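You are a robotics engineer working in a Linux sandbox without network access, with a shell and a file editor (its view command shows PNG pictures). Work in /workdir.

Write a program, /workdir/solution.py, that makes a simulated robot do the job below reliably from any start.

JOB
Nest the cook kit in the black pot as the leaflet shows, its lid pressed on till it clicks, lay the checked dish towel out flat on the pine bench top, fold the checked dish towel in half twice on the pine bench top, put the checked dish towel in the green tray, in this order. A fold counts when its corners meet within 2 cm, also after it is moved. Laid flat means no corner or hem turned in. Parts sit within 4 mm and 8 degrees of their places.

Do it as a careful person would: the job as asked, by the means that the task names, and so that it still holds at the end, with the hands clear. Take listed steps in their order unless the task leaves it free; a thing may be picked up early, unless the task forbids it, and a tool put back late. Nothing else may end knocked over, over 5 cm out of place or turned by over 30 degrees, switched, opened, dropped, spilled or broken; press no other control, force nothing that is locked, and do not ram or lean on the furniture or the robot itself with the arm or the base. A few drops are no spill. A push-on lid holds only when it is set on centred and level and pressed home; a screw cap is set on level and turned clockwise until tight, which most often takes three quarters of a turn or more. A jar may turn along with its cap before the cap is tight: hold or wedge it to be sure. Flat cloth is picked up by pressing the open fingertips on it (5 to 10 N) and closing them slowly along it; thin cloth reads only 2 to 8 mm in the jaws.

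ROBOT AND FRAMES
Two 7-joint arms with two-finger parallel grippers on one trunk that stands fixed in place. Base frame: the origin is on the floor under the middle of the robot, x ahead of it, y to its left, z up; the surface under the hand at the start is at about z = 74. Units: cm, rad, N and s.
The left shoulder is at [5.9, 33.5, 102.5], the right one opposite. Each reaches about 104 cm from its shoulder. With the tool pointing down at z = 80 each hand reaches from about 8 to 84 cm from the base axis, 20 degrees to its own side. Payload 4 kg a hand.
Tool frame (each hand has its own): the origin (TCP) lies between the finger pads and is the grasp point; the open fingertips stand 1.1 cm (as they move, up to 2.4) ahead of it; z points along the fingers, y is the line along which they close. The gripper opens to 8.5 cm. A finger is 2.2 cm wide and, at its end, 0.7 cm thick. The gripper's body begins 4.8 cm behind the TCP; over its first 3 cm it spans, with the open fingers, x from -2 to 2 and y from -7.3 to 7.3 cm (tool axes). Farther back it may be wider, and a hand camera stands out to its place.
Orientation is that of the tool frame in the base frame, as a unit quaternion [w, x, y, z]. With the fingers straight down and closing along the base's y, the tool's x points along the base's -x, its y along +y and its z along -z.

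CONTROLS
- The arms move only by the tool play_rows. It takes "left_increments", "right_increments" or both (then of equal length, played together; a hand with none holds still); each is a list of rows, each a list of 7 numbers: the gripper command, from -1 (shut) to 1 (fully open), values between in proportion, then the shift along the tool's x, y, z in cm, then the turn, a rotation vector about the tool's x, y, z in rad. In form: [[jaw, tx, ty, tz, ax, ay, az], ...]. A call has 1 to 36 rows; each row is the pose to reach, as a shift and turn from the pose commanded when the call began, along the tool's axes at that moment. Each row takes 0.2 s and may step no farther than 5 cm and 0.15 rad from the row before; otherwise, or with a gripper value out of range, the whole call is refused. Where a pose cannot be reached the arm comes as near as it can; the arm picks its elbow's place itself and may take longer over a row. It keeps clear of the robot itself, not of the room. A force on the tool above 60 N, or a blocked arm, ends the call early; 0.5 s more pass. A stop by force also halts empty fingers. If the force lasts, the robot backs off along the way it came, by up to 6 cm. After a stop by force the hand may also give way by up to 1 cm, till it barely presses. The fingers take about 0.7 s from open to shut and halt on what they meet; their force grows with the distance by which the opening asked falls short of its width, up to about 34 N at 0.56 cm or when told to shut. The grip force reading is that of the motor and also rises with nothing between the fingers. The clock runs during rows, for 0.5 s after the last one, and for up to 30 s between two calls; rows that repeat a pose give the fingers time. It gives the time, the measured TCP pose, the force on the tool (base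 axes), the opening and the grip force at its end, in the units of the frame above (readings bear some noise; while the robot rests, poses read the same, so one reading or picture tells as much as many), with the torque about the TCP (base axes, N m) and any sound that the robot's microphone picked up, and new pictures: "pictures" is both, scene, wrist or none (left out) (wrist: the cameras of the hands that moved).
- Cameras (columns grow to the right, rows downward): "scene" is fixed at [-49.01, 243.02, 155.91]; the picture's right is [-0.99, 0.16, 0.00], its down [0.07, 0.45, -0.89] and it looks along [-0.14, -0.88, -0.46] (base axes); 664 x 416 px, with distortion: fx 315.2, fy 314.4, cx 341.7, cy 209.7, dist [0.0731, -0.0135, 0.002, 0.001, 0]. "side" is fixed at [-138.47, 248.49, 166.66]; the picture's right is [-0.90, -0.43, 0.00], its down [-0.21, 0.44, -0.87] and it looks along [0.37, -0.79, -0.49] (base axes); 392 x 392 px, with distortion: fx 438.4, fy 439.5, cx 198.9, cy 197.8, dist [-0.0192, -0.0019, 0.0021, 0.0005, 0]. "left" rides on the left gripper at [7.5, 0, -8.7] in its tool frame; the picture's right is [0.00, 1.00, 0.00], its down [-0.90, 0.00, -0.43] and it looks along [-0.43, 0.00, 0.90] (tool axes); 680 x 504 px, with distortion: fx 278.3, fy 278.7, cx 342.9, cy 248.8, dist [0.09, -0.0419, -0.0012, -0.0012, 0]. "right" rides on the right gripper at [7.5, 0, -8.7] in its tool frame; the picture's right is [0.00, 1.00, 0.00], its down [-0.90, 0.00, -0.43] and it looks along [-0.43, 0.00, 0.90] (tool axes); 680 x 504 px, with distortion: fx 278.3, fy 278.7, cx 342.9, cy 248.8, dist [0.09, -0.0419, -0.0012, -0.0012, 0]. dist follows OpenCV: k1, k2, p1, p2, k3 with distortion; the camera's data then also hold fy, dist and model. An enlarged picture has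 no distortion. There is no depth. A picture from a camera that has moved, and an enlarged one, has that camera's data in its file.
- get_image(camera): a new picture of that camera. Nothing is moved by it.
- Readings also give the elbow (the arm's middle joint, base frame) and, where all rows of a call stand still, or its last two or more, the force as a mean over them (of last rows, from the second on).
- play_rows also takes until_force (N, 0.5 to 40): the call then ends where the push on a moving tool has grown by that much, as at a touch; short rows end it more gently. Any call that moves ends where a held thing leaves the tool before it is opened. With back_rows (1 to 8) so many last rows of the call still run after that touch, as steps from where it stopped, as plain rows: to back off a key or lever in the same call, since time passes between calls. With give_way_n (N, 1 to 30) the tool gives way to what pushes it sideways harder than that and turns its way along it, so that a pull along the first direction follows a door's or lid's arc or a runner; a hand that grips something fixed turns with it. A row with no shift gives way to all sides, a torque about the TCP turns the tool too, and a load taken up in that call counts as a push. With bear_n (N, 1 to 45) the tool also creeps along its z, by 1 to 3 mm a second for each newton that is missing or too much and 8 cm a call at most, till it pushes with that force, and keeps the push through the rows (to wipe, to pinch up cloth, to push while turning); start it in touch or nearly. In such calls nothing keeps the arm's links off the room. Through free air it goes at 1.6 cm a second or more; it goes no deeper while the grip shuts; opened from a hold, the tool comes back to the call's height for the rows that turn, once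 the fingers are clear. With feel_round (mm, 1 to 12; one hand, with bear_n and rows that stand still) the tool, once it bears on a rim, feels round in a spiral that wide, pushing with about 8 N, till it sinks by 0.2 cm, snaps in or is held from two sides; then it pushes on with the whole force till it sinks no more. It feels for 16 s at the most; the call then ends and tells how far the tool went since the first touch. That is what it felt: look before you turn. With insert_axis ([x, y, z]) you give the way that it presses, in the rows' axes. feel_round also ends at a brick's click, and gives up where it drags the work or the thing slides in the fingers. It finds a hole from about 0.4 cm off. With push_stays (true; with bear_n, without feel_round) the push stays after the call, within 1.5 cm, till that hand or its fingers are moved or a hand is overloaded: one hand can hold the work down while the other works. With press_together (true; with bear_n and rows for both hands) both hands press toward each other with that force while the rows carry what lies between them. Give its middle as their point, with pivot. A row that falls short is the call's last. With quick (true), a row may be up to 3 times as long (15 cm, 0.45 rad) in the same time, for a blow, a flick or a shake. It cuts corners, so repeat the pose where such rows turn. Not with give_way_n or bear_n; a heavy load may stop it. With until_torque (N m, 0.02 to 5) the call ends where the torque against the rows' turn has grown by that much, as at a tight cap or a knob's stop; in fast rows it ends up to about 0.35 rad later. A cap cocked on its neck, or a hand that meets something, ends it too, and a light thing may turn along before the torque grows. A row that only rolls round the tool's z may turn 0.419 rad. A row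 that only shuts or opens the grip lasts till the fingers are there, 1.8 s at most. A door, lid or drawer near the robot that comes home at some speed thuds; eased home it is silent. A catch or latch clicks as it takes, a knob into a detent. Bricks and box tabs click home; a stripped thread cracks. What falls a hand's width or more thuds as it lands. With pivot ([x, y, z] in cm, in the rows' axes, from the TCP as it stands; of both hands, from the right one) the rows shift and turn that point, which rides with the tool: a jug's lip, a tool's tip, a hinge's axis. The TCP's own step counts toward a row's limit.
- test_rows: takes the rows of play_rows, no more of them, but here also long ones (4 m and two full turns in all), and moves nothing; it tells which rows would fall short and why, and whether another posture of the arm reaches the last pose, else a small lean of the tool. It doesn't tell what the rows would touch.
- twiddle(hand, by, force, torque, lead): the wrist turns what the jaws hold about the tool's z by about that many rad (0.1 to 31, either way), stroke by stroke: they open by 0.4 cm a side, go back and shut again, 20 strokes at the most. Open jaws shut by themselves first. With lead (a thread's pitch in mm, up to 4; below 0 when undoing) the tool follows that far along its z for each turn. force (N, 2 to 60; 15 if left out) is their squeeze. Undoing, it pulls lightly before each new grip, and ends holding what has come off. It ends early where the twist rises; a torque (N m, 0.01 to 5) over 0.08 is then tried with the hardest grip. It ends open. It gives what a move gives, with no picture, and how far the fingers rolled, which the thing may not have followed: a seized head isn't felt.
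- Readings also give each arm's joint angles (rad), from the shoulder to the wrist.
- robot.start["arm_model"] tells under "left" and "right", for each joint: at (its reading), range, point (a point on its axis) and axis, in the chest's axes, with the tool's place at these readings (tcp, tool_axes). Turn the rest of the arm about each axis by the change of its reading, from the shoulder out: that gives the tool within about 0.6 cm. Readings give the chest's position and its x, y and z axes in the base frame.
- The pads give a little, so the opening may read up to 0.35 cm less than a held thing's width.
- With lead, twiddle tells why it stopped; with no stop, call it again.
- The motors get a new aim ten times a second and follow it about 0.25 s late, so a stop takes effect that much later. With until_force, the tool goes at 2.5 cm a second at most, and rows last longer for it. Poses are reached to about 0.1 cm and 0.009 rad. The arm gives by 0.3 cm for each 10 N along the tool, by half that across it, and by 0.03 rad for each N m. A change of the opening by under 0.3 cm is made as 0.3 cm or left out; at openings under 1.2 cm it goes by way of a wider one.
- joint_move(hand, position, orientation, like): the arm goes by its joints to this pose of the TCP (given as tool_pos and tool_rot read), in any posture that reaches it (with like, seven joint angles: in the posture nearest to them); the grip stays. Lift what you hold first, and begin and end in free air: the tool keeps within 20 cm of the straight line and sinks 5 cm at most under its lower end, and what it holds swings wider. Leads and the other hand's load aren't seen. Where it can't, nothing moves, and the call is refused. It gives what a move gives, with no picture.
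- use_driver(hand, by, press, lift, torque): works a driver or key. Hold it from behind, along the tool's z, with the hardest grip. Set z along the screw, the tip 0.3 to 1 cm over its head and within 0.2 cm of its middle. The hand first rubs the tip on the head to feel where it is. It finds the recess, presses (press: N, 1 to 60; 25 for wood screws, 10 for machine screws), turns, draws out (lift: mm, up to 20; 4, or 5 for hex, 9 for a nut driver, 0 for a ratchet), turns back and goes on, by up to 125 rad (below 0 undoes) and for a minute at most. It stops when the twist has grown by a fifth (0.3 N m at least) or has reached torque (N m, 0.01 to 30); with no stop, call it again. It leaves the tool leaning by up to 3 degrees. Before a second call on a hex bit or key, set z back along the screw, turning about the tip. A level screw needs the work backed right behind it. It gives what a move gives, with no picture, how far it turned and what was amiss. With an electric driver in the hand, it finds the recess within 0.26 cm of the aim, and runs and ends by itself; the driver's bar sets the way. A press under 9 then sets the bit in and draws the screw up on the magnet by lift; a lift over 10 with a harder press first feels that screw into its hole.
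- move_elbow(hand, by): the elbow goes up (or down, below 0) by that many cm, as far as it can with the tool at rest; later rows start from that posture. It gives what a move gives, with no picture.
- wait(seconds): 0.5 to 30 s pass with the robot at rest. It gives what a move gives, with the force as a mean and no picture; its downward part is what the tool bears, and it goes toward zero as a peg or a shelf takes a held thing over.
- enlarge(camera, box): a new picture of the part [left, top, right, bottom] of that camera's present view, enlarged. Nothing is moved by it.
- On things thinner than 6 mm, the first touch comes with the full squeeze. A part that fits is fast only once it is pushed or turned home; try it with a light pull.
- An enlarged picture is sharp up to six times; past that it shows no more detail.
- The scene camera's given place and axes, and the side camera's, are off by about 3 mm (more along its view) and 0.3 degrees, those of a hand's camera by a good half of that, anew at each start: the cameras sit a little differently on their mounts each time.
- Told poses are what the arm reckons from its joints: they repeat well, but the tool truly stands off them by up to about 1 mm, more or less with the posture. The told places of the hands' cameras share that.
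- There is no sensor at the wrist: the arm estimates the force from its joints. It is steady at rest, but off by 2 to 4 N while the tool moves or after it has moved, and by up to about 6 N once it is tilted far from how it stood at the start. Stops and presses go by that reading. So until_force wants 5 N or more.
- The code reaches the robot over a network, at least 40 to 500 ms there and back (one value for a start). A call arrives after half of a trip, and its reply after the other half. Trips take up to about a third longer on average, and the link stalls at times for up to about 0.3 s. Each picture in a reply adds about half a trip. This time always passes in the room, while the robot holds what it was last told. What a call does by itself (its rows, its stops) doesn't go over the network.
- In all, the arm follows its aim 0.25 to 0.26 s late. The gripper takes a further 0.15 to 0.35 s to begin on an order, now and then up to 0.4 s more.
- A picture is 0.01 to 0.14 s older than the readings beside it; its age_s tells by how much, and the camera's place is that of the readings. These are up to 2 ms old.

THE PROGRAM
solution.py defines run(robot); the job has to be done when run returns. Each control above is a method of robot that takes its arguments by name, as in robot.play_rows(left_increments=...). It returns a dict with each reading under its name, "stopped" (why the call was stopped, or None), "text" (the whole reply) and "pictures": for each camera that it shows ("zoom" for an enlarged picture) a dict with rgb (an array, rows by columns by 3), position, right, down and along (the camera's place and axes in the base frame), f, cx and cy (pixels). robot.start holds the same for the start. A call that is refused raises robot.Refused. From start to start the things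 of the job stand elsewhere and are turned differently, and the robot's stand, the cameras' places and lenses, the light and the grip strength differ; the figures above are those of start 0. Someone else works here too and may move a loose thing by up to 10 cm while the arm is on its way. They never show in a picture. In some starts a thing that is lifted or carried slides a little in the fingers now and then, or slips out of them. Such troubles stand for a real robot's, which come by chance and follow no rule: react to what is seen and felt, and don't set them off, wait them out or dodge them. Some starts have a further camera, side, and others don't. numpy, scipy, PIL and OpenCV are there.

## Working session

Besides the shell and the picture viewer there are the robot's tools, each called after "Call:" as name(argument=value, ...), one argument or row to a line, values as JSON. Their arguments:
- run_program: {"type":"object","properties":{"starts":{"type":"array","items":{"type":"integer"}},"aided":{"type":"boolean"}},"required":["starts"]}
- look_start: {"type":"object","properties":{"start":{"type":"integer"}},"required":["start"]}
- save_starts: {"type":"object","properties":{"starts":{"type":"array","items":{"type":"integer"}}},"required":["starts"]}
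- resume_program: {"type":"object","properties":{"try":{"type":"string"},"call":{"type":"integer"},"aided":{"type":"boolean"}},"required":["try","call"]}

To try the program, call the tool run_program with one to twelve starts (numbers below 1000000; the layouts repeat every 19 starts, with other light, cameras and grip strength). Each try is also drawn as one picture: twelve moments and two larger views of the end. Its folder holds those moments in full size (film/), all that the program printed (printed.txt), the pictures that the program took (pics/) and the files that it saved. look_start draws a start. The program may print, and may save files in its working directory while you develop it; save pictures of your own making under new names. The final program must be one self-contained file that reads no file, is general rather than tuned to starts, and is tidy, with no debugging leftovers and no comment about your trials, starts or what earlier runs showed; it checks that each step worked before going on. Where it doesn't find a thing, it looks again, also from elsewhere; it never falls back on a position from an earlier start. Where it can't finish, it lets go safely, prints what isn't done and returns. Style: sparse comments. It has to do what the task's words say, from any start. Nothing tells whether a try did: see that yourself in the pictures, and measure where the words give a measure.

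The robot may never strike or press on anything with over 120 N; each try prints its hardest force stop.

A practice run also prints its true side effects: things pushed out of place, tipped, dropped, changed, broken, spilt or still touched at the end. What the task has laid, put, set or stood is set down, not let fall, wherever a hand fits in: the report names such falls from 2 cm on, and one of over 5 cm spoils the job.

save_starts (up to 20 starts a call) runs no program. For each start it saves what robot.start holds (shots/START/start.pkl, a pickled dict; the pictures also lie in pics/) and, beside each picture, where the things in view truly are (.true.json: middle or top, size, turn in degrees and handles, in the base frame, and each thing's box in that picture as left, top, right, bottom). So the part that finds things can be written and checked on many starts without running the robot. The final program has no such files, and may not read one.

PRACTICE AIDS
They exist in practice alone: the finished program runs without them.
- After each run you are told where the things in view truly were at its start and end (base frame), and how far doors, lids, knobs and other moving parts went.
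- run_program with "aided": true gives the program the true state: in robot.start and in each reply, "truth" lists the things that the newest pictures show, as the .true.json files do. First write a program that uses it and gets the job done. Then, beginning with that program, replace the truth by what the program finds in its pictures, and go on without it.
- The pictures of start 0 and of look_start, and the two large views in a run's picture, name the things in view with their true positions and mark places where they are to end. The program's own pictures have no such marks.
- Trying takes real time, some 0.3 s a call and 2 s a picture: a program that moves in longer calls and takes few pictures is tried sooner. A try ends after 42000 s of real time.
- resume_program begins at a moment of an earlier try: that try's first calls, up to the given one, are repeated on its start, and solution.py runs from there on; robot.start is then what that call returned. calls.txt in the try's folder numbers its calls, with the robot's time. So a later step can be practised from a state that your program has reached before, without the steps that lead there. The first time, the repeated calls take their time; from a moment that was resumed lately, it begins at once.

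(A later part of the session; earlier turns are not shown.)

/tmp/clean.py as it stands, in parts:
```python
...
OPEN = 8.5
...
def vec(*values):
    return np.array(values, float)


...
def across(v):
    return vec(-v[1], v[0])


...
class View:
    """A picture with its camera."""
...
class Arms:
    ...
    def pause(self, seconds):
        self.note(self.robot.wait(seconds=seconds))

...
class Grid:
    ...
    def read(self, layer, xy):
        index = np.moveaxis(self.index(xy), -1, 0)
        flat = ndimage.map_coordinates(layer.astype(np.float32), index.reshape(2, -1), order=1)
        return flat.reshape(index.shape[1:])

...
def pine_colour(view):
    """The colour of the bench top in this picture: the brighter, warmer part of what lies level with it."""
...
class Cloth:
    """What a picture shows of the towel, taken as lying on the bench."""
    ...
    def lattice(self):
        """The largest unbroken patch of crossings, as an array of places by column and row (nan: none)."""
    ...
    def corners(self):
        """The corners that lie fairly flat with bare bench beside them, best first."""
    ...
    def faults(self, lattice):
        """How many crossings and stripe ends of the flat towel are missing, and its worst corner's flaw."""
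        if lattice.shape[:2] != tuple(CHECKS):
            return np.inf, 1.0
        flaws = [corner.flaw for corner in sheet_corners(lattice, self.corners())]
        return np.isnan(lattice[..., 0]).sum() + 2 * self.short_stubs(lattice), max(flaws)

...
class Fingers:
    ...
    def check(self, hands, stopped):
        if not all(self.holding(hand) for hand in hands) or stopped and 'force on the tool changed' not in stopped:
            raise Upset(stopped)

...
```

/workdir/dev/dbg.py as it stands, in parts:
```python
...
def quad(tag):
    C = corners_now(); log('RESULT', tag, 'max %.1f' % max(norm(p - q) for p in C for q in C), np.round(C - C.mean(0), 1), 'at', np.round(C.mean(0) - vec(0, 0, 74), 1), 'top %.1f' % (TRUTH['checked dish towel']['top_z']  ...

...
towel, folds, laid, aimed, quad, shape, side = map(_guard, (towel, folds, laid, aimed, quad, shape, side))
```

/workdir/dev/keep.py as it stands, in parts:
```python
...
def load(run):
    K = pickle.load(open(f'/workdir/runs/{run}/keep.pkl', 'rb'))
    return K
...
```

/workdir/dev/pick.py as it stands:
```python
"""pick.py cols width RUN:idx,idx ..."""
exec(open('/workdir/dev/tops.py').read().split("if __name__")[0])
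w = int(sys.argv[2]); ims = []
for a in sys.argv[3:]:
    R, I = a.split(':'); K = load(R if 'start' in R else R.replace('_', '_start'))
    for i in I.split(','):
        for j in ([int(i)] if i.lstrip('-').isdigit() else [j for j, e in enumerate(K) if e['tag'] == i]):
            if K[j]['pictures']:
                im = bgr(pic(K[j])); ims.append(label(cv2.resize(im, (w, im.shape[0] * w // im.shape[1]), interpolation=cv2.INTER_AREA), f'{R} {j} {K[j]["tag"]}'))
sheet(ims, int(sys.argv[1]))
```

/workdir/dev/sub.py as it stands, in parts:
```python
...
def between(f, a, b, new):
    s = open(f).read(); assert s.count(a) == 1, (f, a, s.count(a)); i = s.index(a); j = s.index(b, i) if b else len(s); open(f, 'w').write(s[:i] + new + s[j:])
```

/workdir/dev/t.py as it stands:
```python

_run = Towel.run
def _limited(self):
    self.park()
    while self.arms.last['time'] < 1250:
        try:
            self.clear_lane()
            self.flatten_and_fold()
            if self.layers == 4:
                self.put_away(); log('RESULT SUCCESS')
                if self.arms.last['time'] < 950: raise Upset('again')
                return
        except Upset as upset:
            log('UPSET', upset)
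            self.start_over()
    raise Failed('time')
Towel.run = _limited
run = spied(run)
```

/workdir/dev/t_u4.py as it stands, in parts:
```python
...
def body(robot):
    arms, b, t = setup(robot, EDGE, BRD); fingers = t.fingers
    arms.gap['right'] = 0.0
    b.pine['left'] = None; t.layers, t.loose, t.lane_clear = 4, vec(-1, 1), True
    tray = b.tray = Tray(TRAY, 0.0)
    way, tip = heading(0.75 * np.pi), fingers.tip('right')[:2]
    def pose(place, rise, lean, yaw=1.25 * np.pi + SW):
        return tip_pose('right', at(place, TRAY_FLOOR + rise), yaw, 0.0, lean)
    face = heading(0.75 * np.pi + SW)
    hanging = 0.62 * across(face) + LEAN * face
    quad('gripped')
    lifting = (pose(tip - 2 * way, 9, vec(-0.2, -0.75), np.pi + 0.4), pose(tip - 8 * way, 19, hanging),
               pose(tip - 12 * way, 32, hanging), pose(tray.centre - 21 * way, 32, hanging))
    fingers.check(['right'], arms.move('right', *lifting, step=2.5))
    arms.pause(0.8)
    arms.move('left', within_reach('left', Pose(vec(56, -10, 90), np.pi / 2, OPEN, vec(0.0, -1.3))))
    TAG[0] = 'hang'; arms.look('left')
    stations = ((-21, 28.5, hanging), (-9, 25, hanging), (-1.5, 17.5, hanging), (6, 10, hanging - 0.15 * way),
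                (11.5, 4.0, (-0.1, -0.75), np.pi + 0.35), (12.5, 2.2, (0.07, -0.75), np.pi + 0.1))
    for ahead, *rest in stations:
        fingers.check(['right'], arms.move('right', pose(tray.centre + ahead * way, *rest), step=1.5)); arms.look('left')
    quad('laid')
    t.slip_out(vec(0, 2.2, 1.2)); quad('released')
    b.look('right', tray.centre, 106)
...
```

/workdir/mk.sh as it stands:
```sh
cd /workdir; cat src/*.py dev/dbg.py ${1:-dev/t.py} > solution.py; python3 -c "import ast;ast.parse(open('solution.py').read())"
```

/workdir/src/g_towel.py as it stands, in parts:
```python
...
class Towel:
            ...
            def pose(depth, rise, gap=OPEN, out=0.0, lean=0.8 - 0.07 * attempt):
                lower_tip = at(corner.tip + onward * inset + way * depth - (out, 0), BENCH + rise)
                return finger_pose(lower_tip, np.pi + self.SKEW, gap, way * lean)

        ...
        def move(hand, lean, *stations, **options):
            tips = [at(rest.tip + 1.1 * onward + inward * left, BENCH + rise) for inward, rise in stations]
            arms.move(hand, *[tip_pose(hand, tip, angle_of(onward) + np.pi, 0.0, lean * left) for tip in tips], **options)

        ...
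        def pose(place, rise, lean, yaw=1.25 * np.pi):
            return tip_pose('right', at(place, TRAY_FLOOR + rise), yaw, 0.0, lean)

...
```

View /workdir/v/o.png

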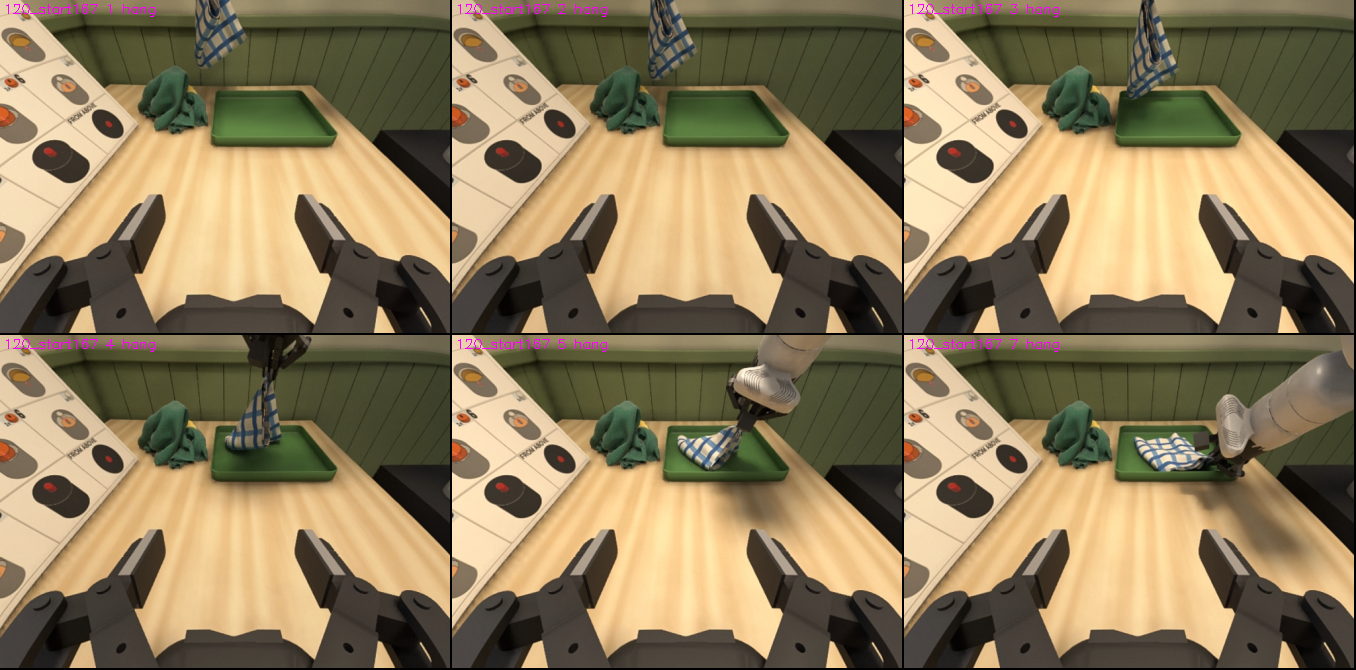

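```bash
cd /workdir && sed -i 's/^SW, LEAN = .*/SW, LEAN = 0.3, -0.55/; s/; arms.look(.left.)//' dev/t_u4.py && sh mk.sh dev/t_u4.py
```

```text
(no output)
```

Call:
resume_program(
  try="119_start167",
  call=293,
  aided=true,
)

```text
start 167: the program ran to its end; ended at 715 s after 20 calls; force stops 0; side effects: camp tray was pushed out of place; picture: runs/121_start167/film.png
truly, at the start (base frame, cm): windscreen ring middle [53.2, 27.7, 77.7], turned -176.0 degrees; brass dish middle [26.8, 24.1, 75.9], turned 73.0 degrees; purple can stove middle [40.4, 24.3, 77.2], turned -15.0 degrees; orange flame cover middle [41.3, 7.5, 76.7], turned -90.0 degrees; white fuel measure middle [44.4, 15.7, 75.7], turned 4.0 degrees; billy lid middle [31.3, 10.0, 76.3], turned -90.0 degrees; checked dish towel middle [48.1, -12.0, 76.3], its own corners [[48.1, -25.3, 74.4], [43.9, -14.8, 74.1], [57.1, -3.4, 74.1], [52.9, -18.9, 74.2]], 19% lying open; pine bench top top [61.5, -20.5, 74.0], turned 90.0 degrees; camp tray top [42.0, -48.1, 74.4], turned -80.0 degrees; cook kit board middle [42.5, 16.0, 75.0], turned -90.0 degrees; black billy pot middle [52.3, 8.8, 78.8], turned -90.0 degrees
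truly, at the end (base frame, cm): billy lid middle [52.3, 9.1, 83.4], turned -90.0 degrees; checked dish towel middle [44.6, -51.4, 75.3], its own corners [[35.9, -42.3, 74.8], [35.6, -42.2, 74.6], [35.1, -42.5, 74.5], [35.1, -42.3, 74.6]], 23% lying open; pine bench top top [61.5, -20.5, 74.0], turned 90.0 degrees; camp tray top [45.0, -53.6, 74.4], turned -90.0 degrees; green tray middle [45.0, -53.6, 75.5], turned -90.0 degrees; black billy pot middle [52.3, 9.1, 78.8], turned -89.0 degrees; cook kit board middle [42.5, 16.0, 75.0], turned -90.0 degrees; green camp t-shirt middle [71.1, -56.0, 77.5], its own corners (two of the hem, then the upper outer ends) [[79.2, -56.4, 74.2], [71.6, -58.3, 74.1], [69.5, -46.1, 74.1], [77.2, -63.3, 74.3]], the middle of its top edge [62.0, -50.7, 74.2], 17% lying open; cook kit leaflet middle [90.2, -28.8, 87.3], turned -93.0 degrees
```

```bash
cd /workdir && sed -i 's/^SW, LEAN = .*/SW, LEAN = 0.6, -0.2/' dev/t_u4.py && sh mk.sh dev/t_u4.py
```

```text
(no output)
```

Call:
resume_program(
  try="119_start167",
  call=293,
  aided=true,
)

```text
start 167: the program ran to its end; ended at 714 s after 20 calls; force stops 0; side effects: camp tray was pushed out of place; picture: runs/122_start167/film.png
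truly, at the start (base frame, cm): windscreen ring middle [53.2, 27.7, 77.7], turned -176.0 degrees; brass dish middle [26.8, 24.1, 75.9], turned 73.0 degrees; purple can stove middle [40.4, 24.3, 77.2], turned -15.0 degrees; orange flame cover middle [41.3, 7.5, 76.7], turned -90.0 degrees; white fuel measure middle [44.4, 15.7, 75.7], turned 4.0 degrees; billy lid middle [31.3, 10.0, 76.3], turned -90.0 degrees; checked dish towel middle [48.1, -12.0, 76.3], its own corners [[48.1, -25.3, 74.4], [43.9, -14.8, 74.1], [57.1, -3.4, 74.1], [52.9, -18.9, 74.2]], 19% lying open; pine bench top top [61.5, -20.5, 74.0], turned 90.0 degrees; camp tray top [42.0, -48.1, 74.4], turned -80.0 degrees; cook kit board middle [42.5, 16.0, 75.0], turned -90.0 degrees; black billy pot middle [52.3, 8.8, 78.8], turned -90.0 degrees
truly, at the end (base frame, cm): billy lid middle [52.3, 9.1, 83.4], turned -90.0 degrees; checked dish towel middle [44.3, -51.6, 75.3], its own corners [[36.0, -42.3, 74.8], [35.4, -42.2, 74.5], [34.8, -42.8, 74.5], [35.3, -42.3, 74.7]], 23% lying open; pine bench top top [61.5, -20.5, 74.0], turned 90.0 degrees; camp tray top [45.0, -53.6, 74.4], turned -90.0 degrees; green tray middle [45.0, -53.6, 75.5], turned -90.0 degrees; black billy pot middle [52.3, 9.1, 78.8], turned -89.0 degrees; cook kit board middle [42.5, 16.0, 75.0], turned -90.0 degrees; green camp t-shirt middle [71.1, -56.0, 77.5], its own corners (two of the hem, then the upper outer ends) [[79.2, -56.4, 74.2], [71.6, -58.3, 74.1], [69.5, -46.1, 74.1], [77.2, -63.3, 74.3]], the middle of its top edge [62.0, -50.7, 74.2], 17% lying open; cook kit leaflet middle [90.2, -28.8, 87.3], turned -93.0 degrees
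```

```bash
cd /workdir; cat runs/12[12]_*/log.txt | cut -c1-220; python3 dev/pick.py 3 450 120_167:-1 121_167:-1 122_167:-1
```

```text
[2 670s p0] RESULT gripped max 1.5 [[0.1, 0.3, 0.2], [0.4, 0.0, -0.2], [-0.1, -0.6, -0.7], [-0.4, 0.3, 0.5]] at [19.5, -11.2, 2.7] top 3.2
[14 705s p0] RESULT laid max 1.5 [[0.2, 0.2, 0.2], [0.5, 0.1, -0.1], [-0.2, -0.5, -0.7], [-0.4, 0.2, 0.5]] at [35.7, -43.4, 4.2] top 4.7
[18 710s p0] RESULT released max 0.9 [[0.5, 0.0, 0.2], [0.2, 0.1, -0.0], [-0.3, -0.2, -0.1], [-0.3, 0.0, -0.0]] at [35.4, -42.3, 0.6] top 3.7
[2 670s p0] RESULT gripped max 1.5 [[0.1, 0.3, 0.2], [0.4, 0.0, -0.2], [-0.1, -0.6, -0.7], [-0.4, 0.3, 0.5]] at [19.5, -11.2, 2.7] top 3.2
[14 704s p0] RESULT laid max 1.5 [[0.2, 0.2, 0.3], [0.5, 0.1, -0.1], [-0.2, -0.5, -0.7], [-0.5, 0.2, 0.5]] at [35.8, -43.4, 4.1] top 4.6
[18 709s p0] RESULT released max 1.3 [[0.6, 0.1, 0.2], [0.0, 0.2, -0.1], [-0.6, -0.4, -0.1], [-0.1, 0.1, 0.1]] at [35.4, -42.4, 0.6] top 3.7
```

View /workdir/v/o.png

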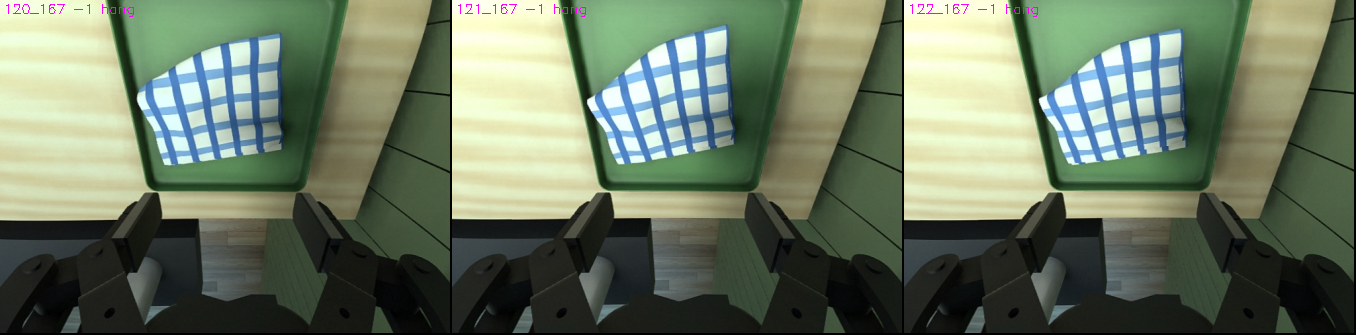

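```bash
cd /workdir && sed -i 's/^SW, LEAN = .*/SW, LEAN = 0.08, -0.7/' dev/t_u4.py && sh mk.sh dev/t_u4.py
```

```text
(no output)
```

Call:
resume_program(
  try="119_start167",
  call=293,
  aided=true,
)

```text
start 167: the program ran to its end; ended at 711 s after 19 calls; force stops 0; side effects: camp tray was pushed out of place; picture: runs/123_start167/film.png
truly, at the start (base frame, cm): windscreen ring middle [53.2, 27.7, 77.7], turned -176.0 degrees; brass dish middle [26.8, 24.1, 75.9], turned 73.0 degrees; purple can stove middle [40.4, 24.3, 77.2], turned -15.0 degrees; orange flame cover middle [41.3, 7.5, 76.7], turned -90.0 degrees; white fuel measure middle [44.4, 15.7, 75.7], turned 4.0 degrees; billy lid middle [31.3, 10.0, 76.3], turned -90.0 degrees; checked dish towel middle [48.1, -12.0, 76.3], its own corners [[48.1, -25.3, 74.4], [43.9, -14.8, 74.1], [57.1, -3.4, 74.1], [52.9, -18.9, 74.2]], 19% lying open; pine bench top top [61.5, -20.5, 74.0], turned 90.0 degrees; camp tray top [42.0, -48.1, 74.4], turned -80.0 degrees; cook kit board middle [42.5, 16.0, 75.0], turned -90.0 degrees; black billy pot middle [52.3, 8.8, 78.8], turned -90.0 degrees
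truly, at the end (base frame, cm): billy lid middle [52.3, 9.1, 83.4], turned -90.0 degrees; checked dish towel middle [44.6, -50.6, 75.5], its own corners [[36.0, -42.1, 74.9], [35.8, -42.0, 74.6], [35.3, -42.5, 74.5], [35.4, -42.0, 74.8]], 21% lying open; pine bench top top [61.5, -20.5, 74.0], turned 90.0 degrees; camp tray top [45.0, -53.6, 74.4], turned -90.0 degrees; green tray middle [45.0, -53.6, 75.5], turned -90.0 degrees; black billy pot middle [52.3, 9.1, 78.8], turned -89.0 degrees; cook kit board middle [42.5, 16.0, 75.0], turned -90.0 degrees; green camp t-shirt middle [71.1, -56.0, 77.5], its own corners (two of the hem, then the upper outer ends) [[79.2, -56.4, 74.2], [71.6, -58.3, 74.1], [69.5, -46.1, 74.1], [77.2, -63.3, 74.3]], the middle of its top edge [62.0, -50.7, 74.2], 17% lying open; cook kit leaflet middle [90.2, -28.8, 87.3], turned -93.0 degrees
```

```bash
cd /workdir; cat runs/123_*/log.txt | cut -c1-220; python3 dev/pick.py 3 450 123_167:1,-1 119_167:59
```

```text
[2 670s p0] RESULT gripped max 1.5 [[0.1, 0.3, 0.2], [0.4, 0.0, -0.2], [-0.1, -0.6, -0.7], [-0.4, 0.3, 0.5]] at [19.5, -11.2, 2.7] top 3.2
[13 701s p0] RESULT laid max 1.5 [[0.1, 0.2, 0.2], [0.5, 0.1, -0.0], [-0.2, -0.5, -0.8], [-0.4, 0.2, 0.5]] at [35.8, -43.4, 4.2] top 4.8
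[17 706s p0] RESULT released max 0.9 [[0.4, 0.0, 0.2], [0.2, 0.1, -0.1], [-0.3, -0.4, -0.2], [-0.2, 0.1, 0.1]] at [35.6, -42.2, 0.7] top 3.8
```

View /workdir/v/o.png

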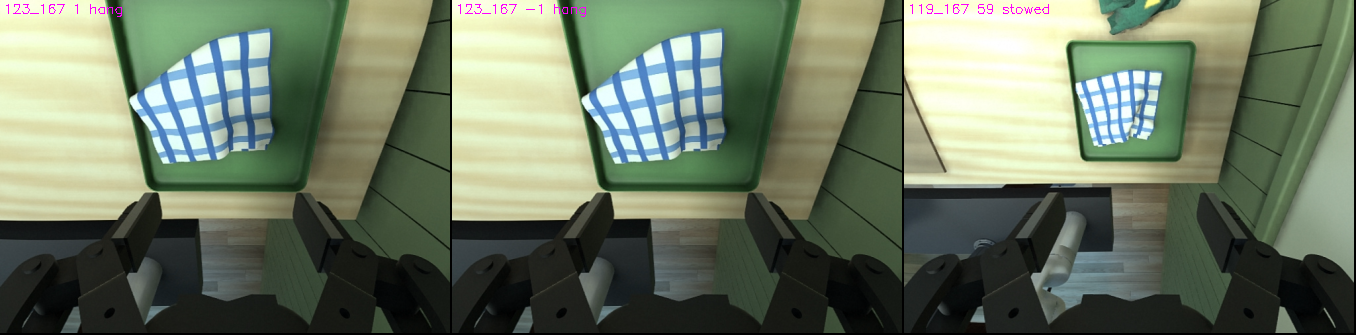

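```bash
cd /workdir && sed -i 's/^SW, LEAN = .*/SW, LEAN = 0.1, 0.25/' dev/t_u4.py && sh mk.sh dev/t_u4.py
```

```text
(no output)
```

Call:
resume_program(
  try="119_start167",
  call=293,
  aided=true,
)

```text
start 167: the program ran to its end; ended at 712 s after 20 calls; force stops 0; side effects: camp tray was pushed out of place; picture: runs/124_start167/film.png
truly, at the start (base frame, cm): windscreen ring middle [53.2, 27.7, 77.7], turned -176.0 degrees; brass dish middle [26.8, 24.1, 75.9], turned 73.0 degrees; purple can stove middle [40.4, 24.3, 77.2], turned -15.0 degrees; orange flame cover middle [41.3, 7.5, 76.7], turned -90.0 degrees; white fuel measure middle [44.4, 15.7, 75.7], turned 4.0 degrees; billy lid middle [31.3, 10.0, 76.3], turned -90.0 degrees; checked dish towel middle [48.1, -12.0, 76.3], its own corners [[48.1, -25.3, 74.4], [43.9, -14.8, 74.1], [57.1, -3.4, 74.1], [52.9, -18.9, 74.2]], 19% lying open; pine bench top top [61.5, -20.5, 74.0], turned 90.0 degrees; camp tray top [42.0, -48.1, 74.4], turned -80.0 degrees; cook kit board middle [42.5, 16.0, 75.0], turned -90.0 degrees; black billy pot middle [52.3, 8.8, 78.8], turned -90.0 degrees
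truly, at the end (base frame, cm): billy lid middle [52.3, 9.1, 83.4], turned -90.0 degrees; checked dish towel middle [44.4, -51.3, 75.3], its own corners [[35.8, -42.8, 75.0], [34.7, -42.9, 74.6], [34.1, -43.3, 74.5], [35.2, -42.6, 75.0]], 24% lying open; pine bench top top [61.5, -20.5, 74.0], turned 90.0 degrees; camp tray top [45.0, -53.6, 74.4], turned -90.0 degrees; green tray middle [45.0, -53.6, 75.5], turned -90.0 degrees; black billy pot middle [52.3, 9.1, 78.8], turned -89.0 degrees; cook kit board middle [42.5, 16.0, 75.0], turned -90.0 degrees; green camp t-shirt middle [71.1, -56.0, 77.5], its own corners (two of the hem, then the upper outer ends) [[79.2, -56.4, 74.2], [71.6, -58.3, 74.1], [69.5, -46.1, 74.1], [77.2, -63.3, 74.3]], the middle of its top edge [62.0, -50.7, 74.2], 17% lying open; cook kit leaflet middle [90.2, -28.8, 87.3], turned -93.0 degrees
```

```bash
cd /workdir; cat runs/124_*/log.txt | cut -c1-220; python3 dev/pick.py 3 450 124_167:0,-1
```

```text
[2 670s p0] RESULT gripped max 1.5 [[0.1, 0.3, 0.2], [0.4, 0.0, -0.2], [-0.1, -0.6, -0.7], [-0.4, 0.3, 0.5]] at [19.5, -11.2, 2.7] top 3.2
[14 702s p0] RESULT laid max 1.5 [[0.3, 0.2, 0.2], [0.4, 0.0, -0.1], [-0.3, -0.5, -0.7], [-0.5, 0.3, 0.6]] at [35.9, -43.4, 4.1] top 4.7
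[18 708s p0] RESULT released max 1.8 [[0.8, 0.1, 0.2], [-0.2, 0.0, -0.2], [-0.9, -0.4, -0.3], [0.2, 0.3, 0.2]] at [35.0, -42.9, 0.8] top 3.7
```

View /workdir/v/o.png

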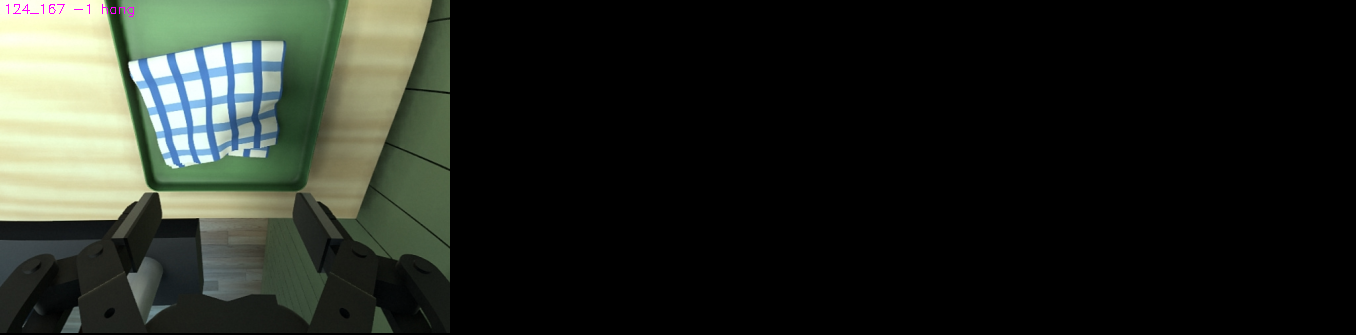

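```bash
cd /workdir && sed -i 's/^SW, LEAN = .*/SW, LEAN, OFF = 0.0, -0.15, 3.5/; s/pose(tray.centre + ahead \* way, \*rest)/pose(tray.centre + ahead * way + vec(0, -0.7) + across(way) * OFF * ramp(ahead, 11.5, -5), *rest)/' dev/t_u4.py && sh mk.sh dev/t_u4.py
```

```text
(no output)
```

Call:
resume_program(
  try="119_start167",
  call=293,
  aided=true,
)

```text
start 167: the program ran to its end; ended at 710 s after 19 calls; force stops 0; side effects: camp tray was pushed out of place; picture: runs/125_start167/film.png
truly, at the start (base frame, cm): windscreen ring middle [53.2, 27.7, 77.7], turned -176.0 degrees; brass dish middle [26.8, 24.1, 75.9], turned 73.0 degrees; purple can stove middle [40.4, 24.3, 77.2], turned -15.0 degrees; orange flame cover middle [41.3, 7.5, 76.7], turned -90.0 degrees; white fuel measure middle [44.4, 15.7, 75.7], turned 4.0 degrees; billy lid middle [31.3, 10.0, 76.3], turned -90.0 degrees; checked dish towel middle [48.1, -12.0, 76.3], its own corners [[48.1, -25.3, 74.4], [43.9, -14.8, 74.1], [57.1, -3.4, 74.1], [52.9, -18.9, 74.2]], 19% lying open; pine bench top top [61.5, -20.5, 74.0], turned 90.0 degrees; camp tray top [42.0, -48.1, 74.4], turned -80.0 degrees; cook kit board middle [42.5, 16.0, 75.0], turned -90.0 degrees; black billy pot middle [52.3, 8.8, 78.8], turned -90.0 degrees
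truly, at the end (base frame, cm): billy lid middle [52.3, 9.1, 83.4], turned -90.0 degrees; checked dish towel middle [43.3, -53.4, 75.1], its own corners [[36.2, -43.0, 75.1], [35.9, -42.7, 74.6], [35.3, -42.9, 74.5], [35.5, -42.9, 75.2]], 24% lying open; pine bench top top [61.5, -20.5, 74.0], turned 90.0 degrees; camp tray top [45.0, -53.6, 74.4], turned -90.0 degrees; green tray middle [45.0, -53.6, 75.5], turned -90.0 degrees; black billy pot middle [52.3, 9.1, 78.8], turned -89.0 degrees; cook kit board middle [42.5, 16.0, 75.0], turned -90.0 degrees; green camp t-shirt middle [71.1, -56.0, 77.5], its own corners (two of the hem, then the upper outer ends) [[79.2, -56.4, 74.2], [71.6, -58.3, 74.1], [69.5, -46.1, 74.1], [77.2, -63.3, 74.3]], the middle of its top edge [62.0, -50.7, 74.2], 17% lying open; cook kit leaflet middle [90.2, -28.8, 87.3], turned -93.0 degrees
```

```bash
cd /workdir; cat runs/125_*/log.txt | cut -c1-220; python3 dev/pick.py 2 450 125_167:-1
```

```text
[2 670s p0] RESULT gripped max 1.5 [[0.1, 0.3, 0.2], [0.4, 0.0, -0.2], [-0.1, -0.6, -0.7], [-0.4, 0.3, 0.5]] at [19.5, -11.2, 2.7] top 3.2
[13 701s p0] RESULT laid max 1.5 [[0.2, 0.2, 0.2], [0.4, 0.0, -0.2], [-0.3, -0.6, -0.7], [-0.4, 0.3, 0.5]] at [35.8, -44.0, 4.2] top 4.7
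[17 706s p0] RESULT released max 1.1 [[0.5, -0.1, 0.2], [0.2, 0.2, -0.2], [-0.4, -0.0, -0.3], [-0.2, -0.0, 0.4]] at [35.7, -42.9, 0.8] top 3.3
```

View /workdir/v/o.png

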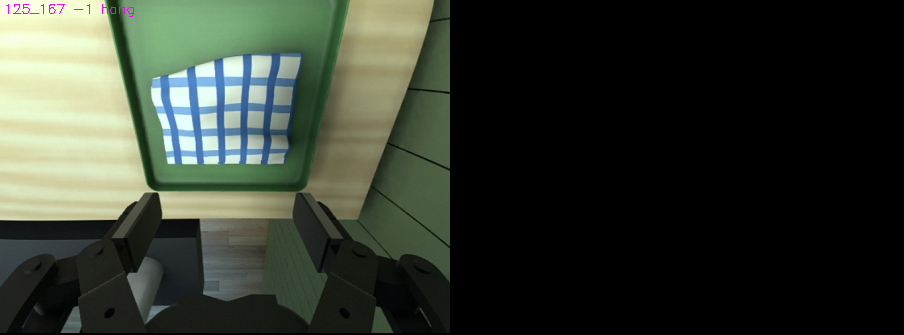

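```bash
cd /workdir && cat > /tmp/e.py <<'EOF'
import sys; sys.path.insert(0,'dev')
from sub import sub, between
f='src/g_towel.py'
between(f, "        hanging = 0.62 * across(way)", "        quad('laid')\n        closeups", '''        hanging = 0.62 * across(way) - 0.12 * way
        start = tray.centre + vec(13, -17.7)
        lifting = (pose(tip - 2 * way, 9, vec(-0.2, -0.75), np.pi + 0.4), pose(tip - 8 * way, 19, hanging),
                   pose(tip - 12 * way, 32, hanging), pose(start, 32, hanging))
        fingers.check(['right'], arms.move('right', *lifting, step=2.5))
        arms.pause(0.8)
        stations = (((0, 0), 28.5, hanging), ((-8.4, 8.5), 25, hanging), ((-17.5, 20.5), 10, hanging - 0.15 * way),
                    ((-20.7, 25.1), 4.0, (-0.1, -0.75), np.pi + 0.35), ((-21.4, 25.8), 2.2, (0.07, -0.75), np.pi + 0.1))
        fingers.check(['right'], arms.move('right', *[pose(start + shift, *rest) for shift, *rest in stations], step=1.5))
''')
EOF
python3 /tmp/e.py; sh mk.sh; python3 dev/strip.py /tmp/clean.py; python3 - <<'EOF'
exec(open('/workdir/dev/tops.py').read().split("if __name__")[0])
K=load('119_start165'); pine=[pine_colour(View(pic(e,'right'))) for e in K if e['tag']=='bench'][0]
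c=Cloth(View(pic(K[67],'right')),pine,(18,-57),(78,13),OPEN,74.25); print([round(k.flaw,2) for k in c.corners()], c.faults(c.lattice()))
EOF
```

```text
[np.float64(0.07), np.float64(0.08), np.float64(0.09), np.float64(0.25)] (np.int64(0), np.float64(0.24742783304875715))
```

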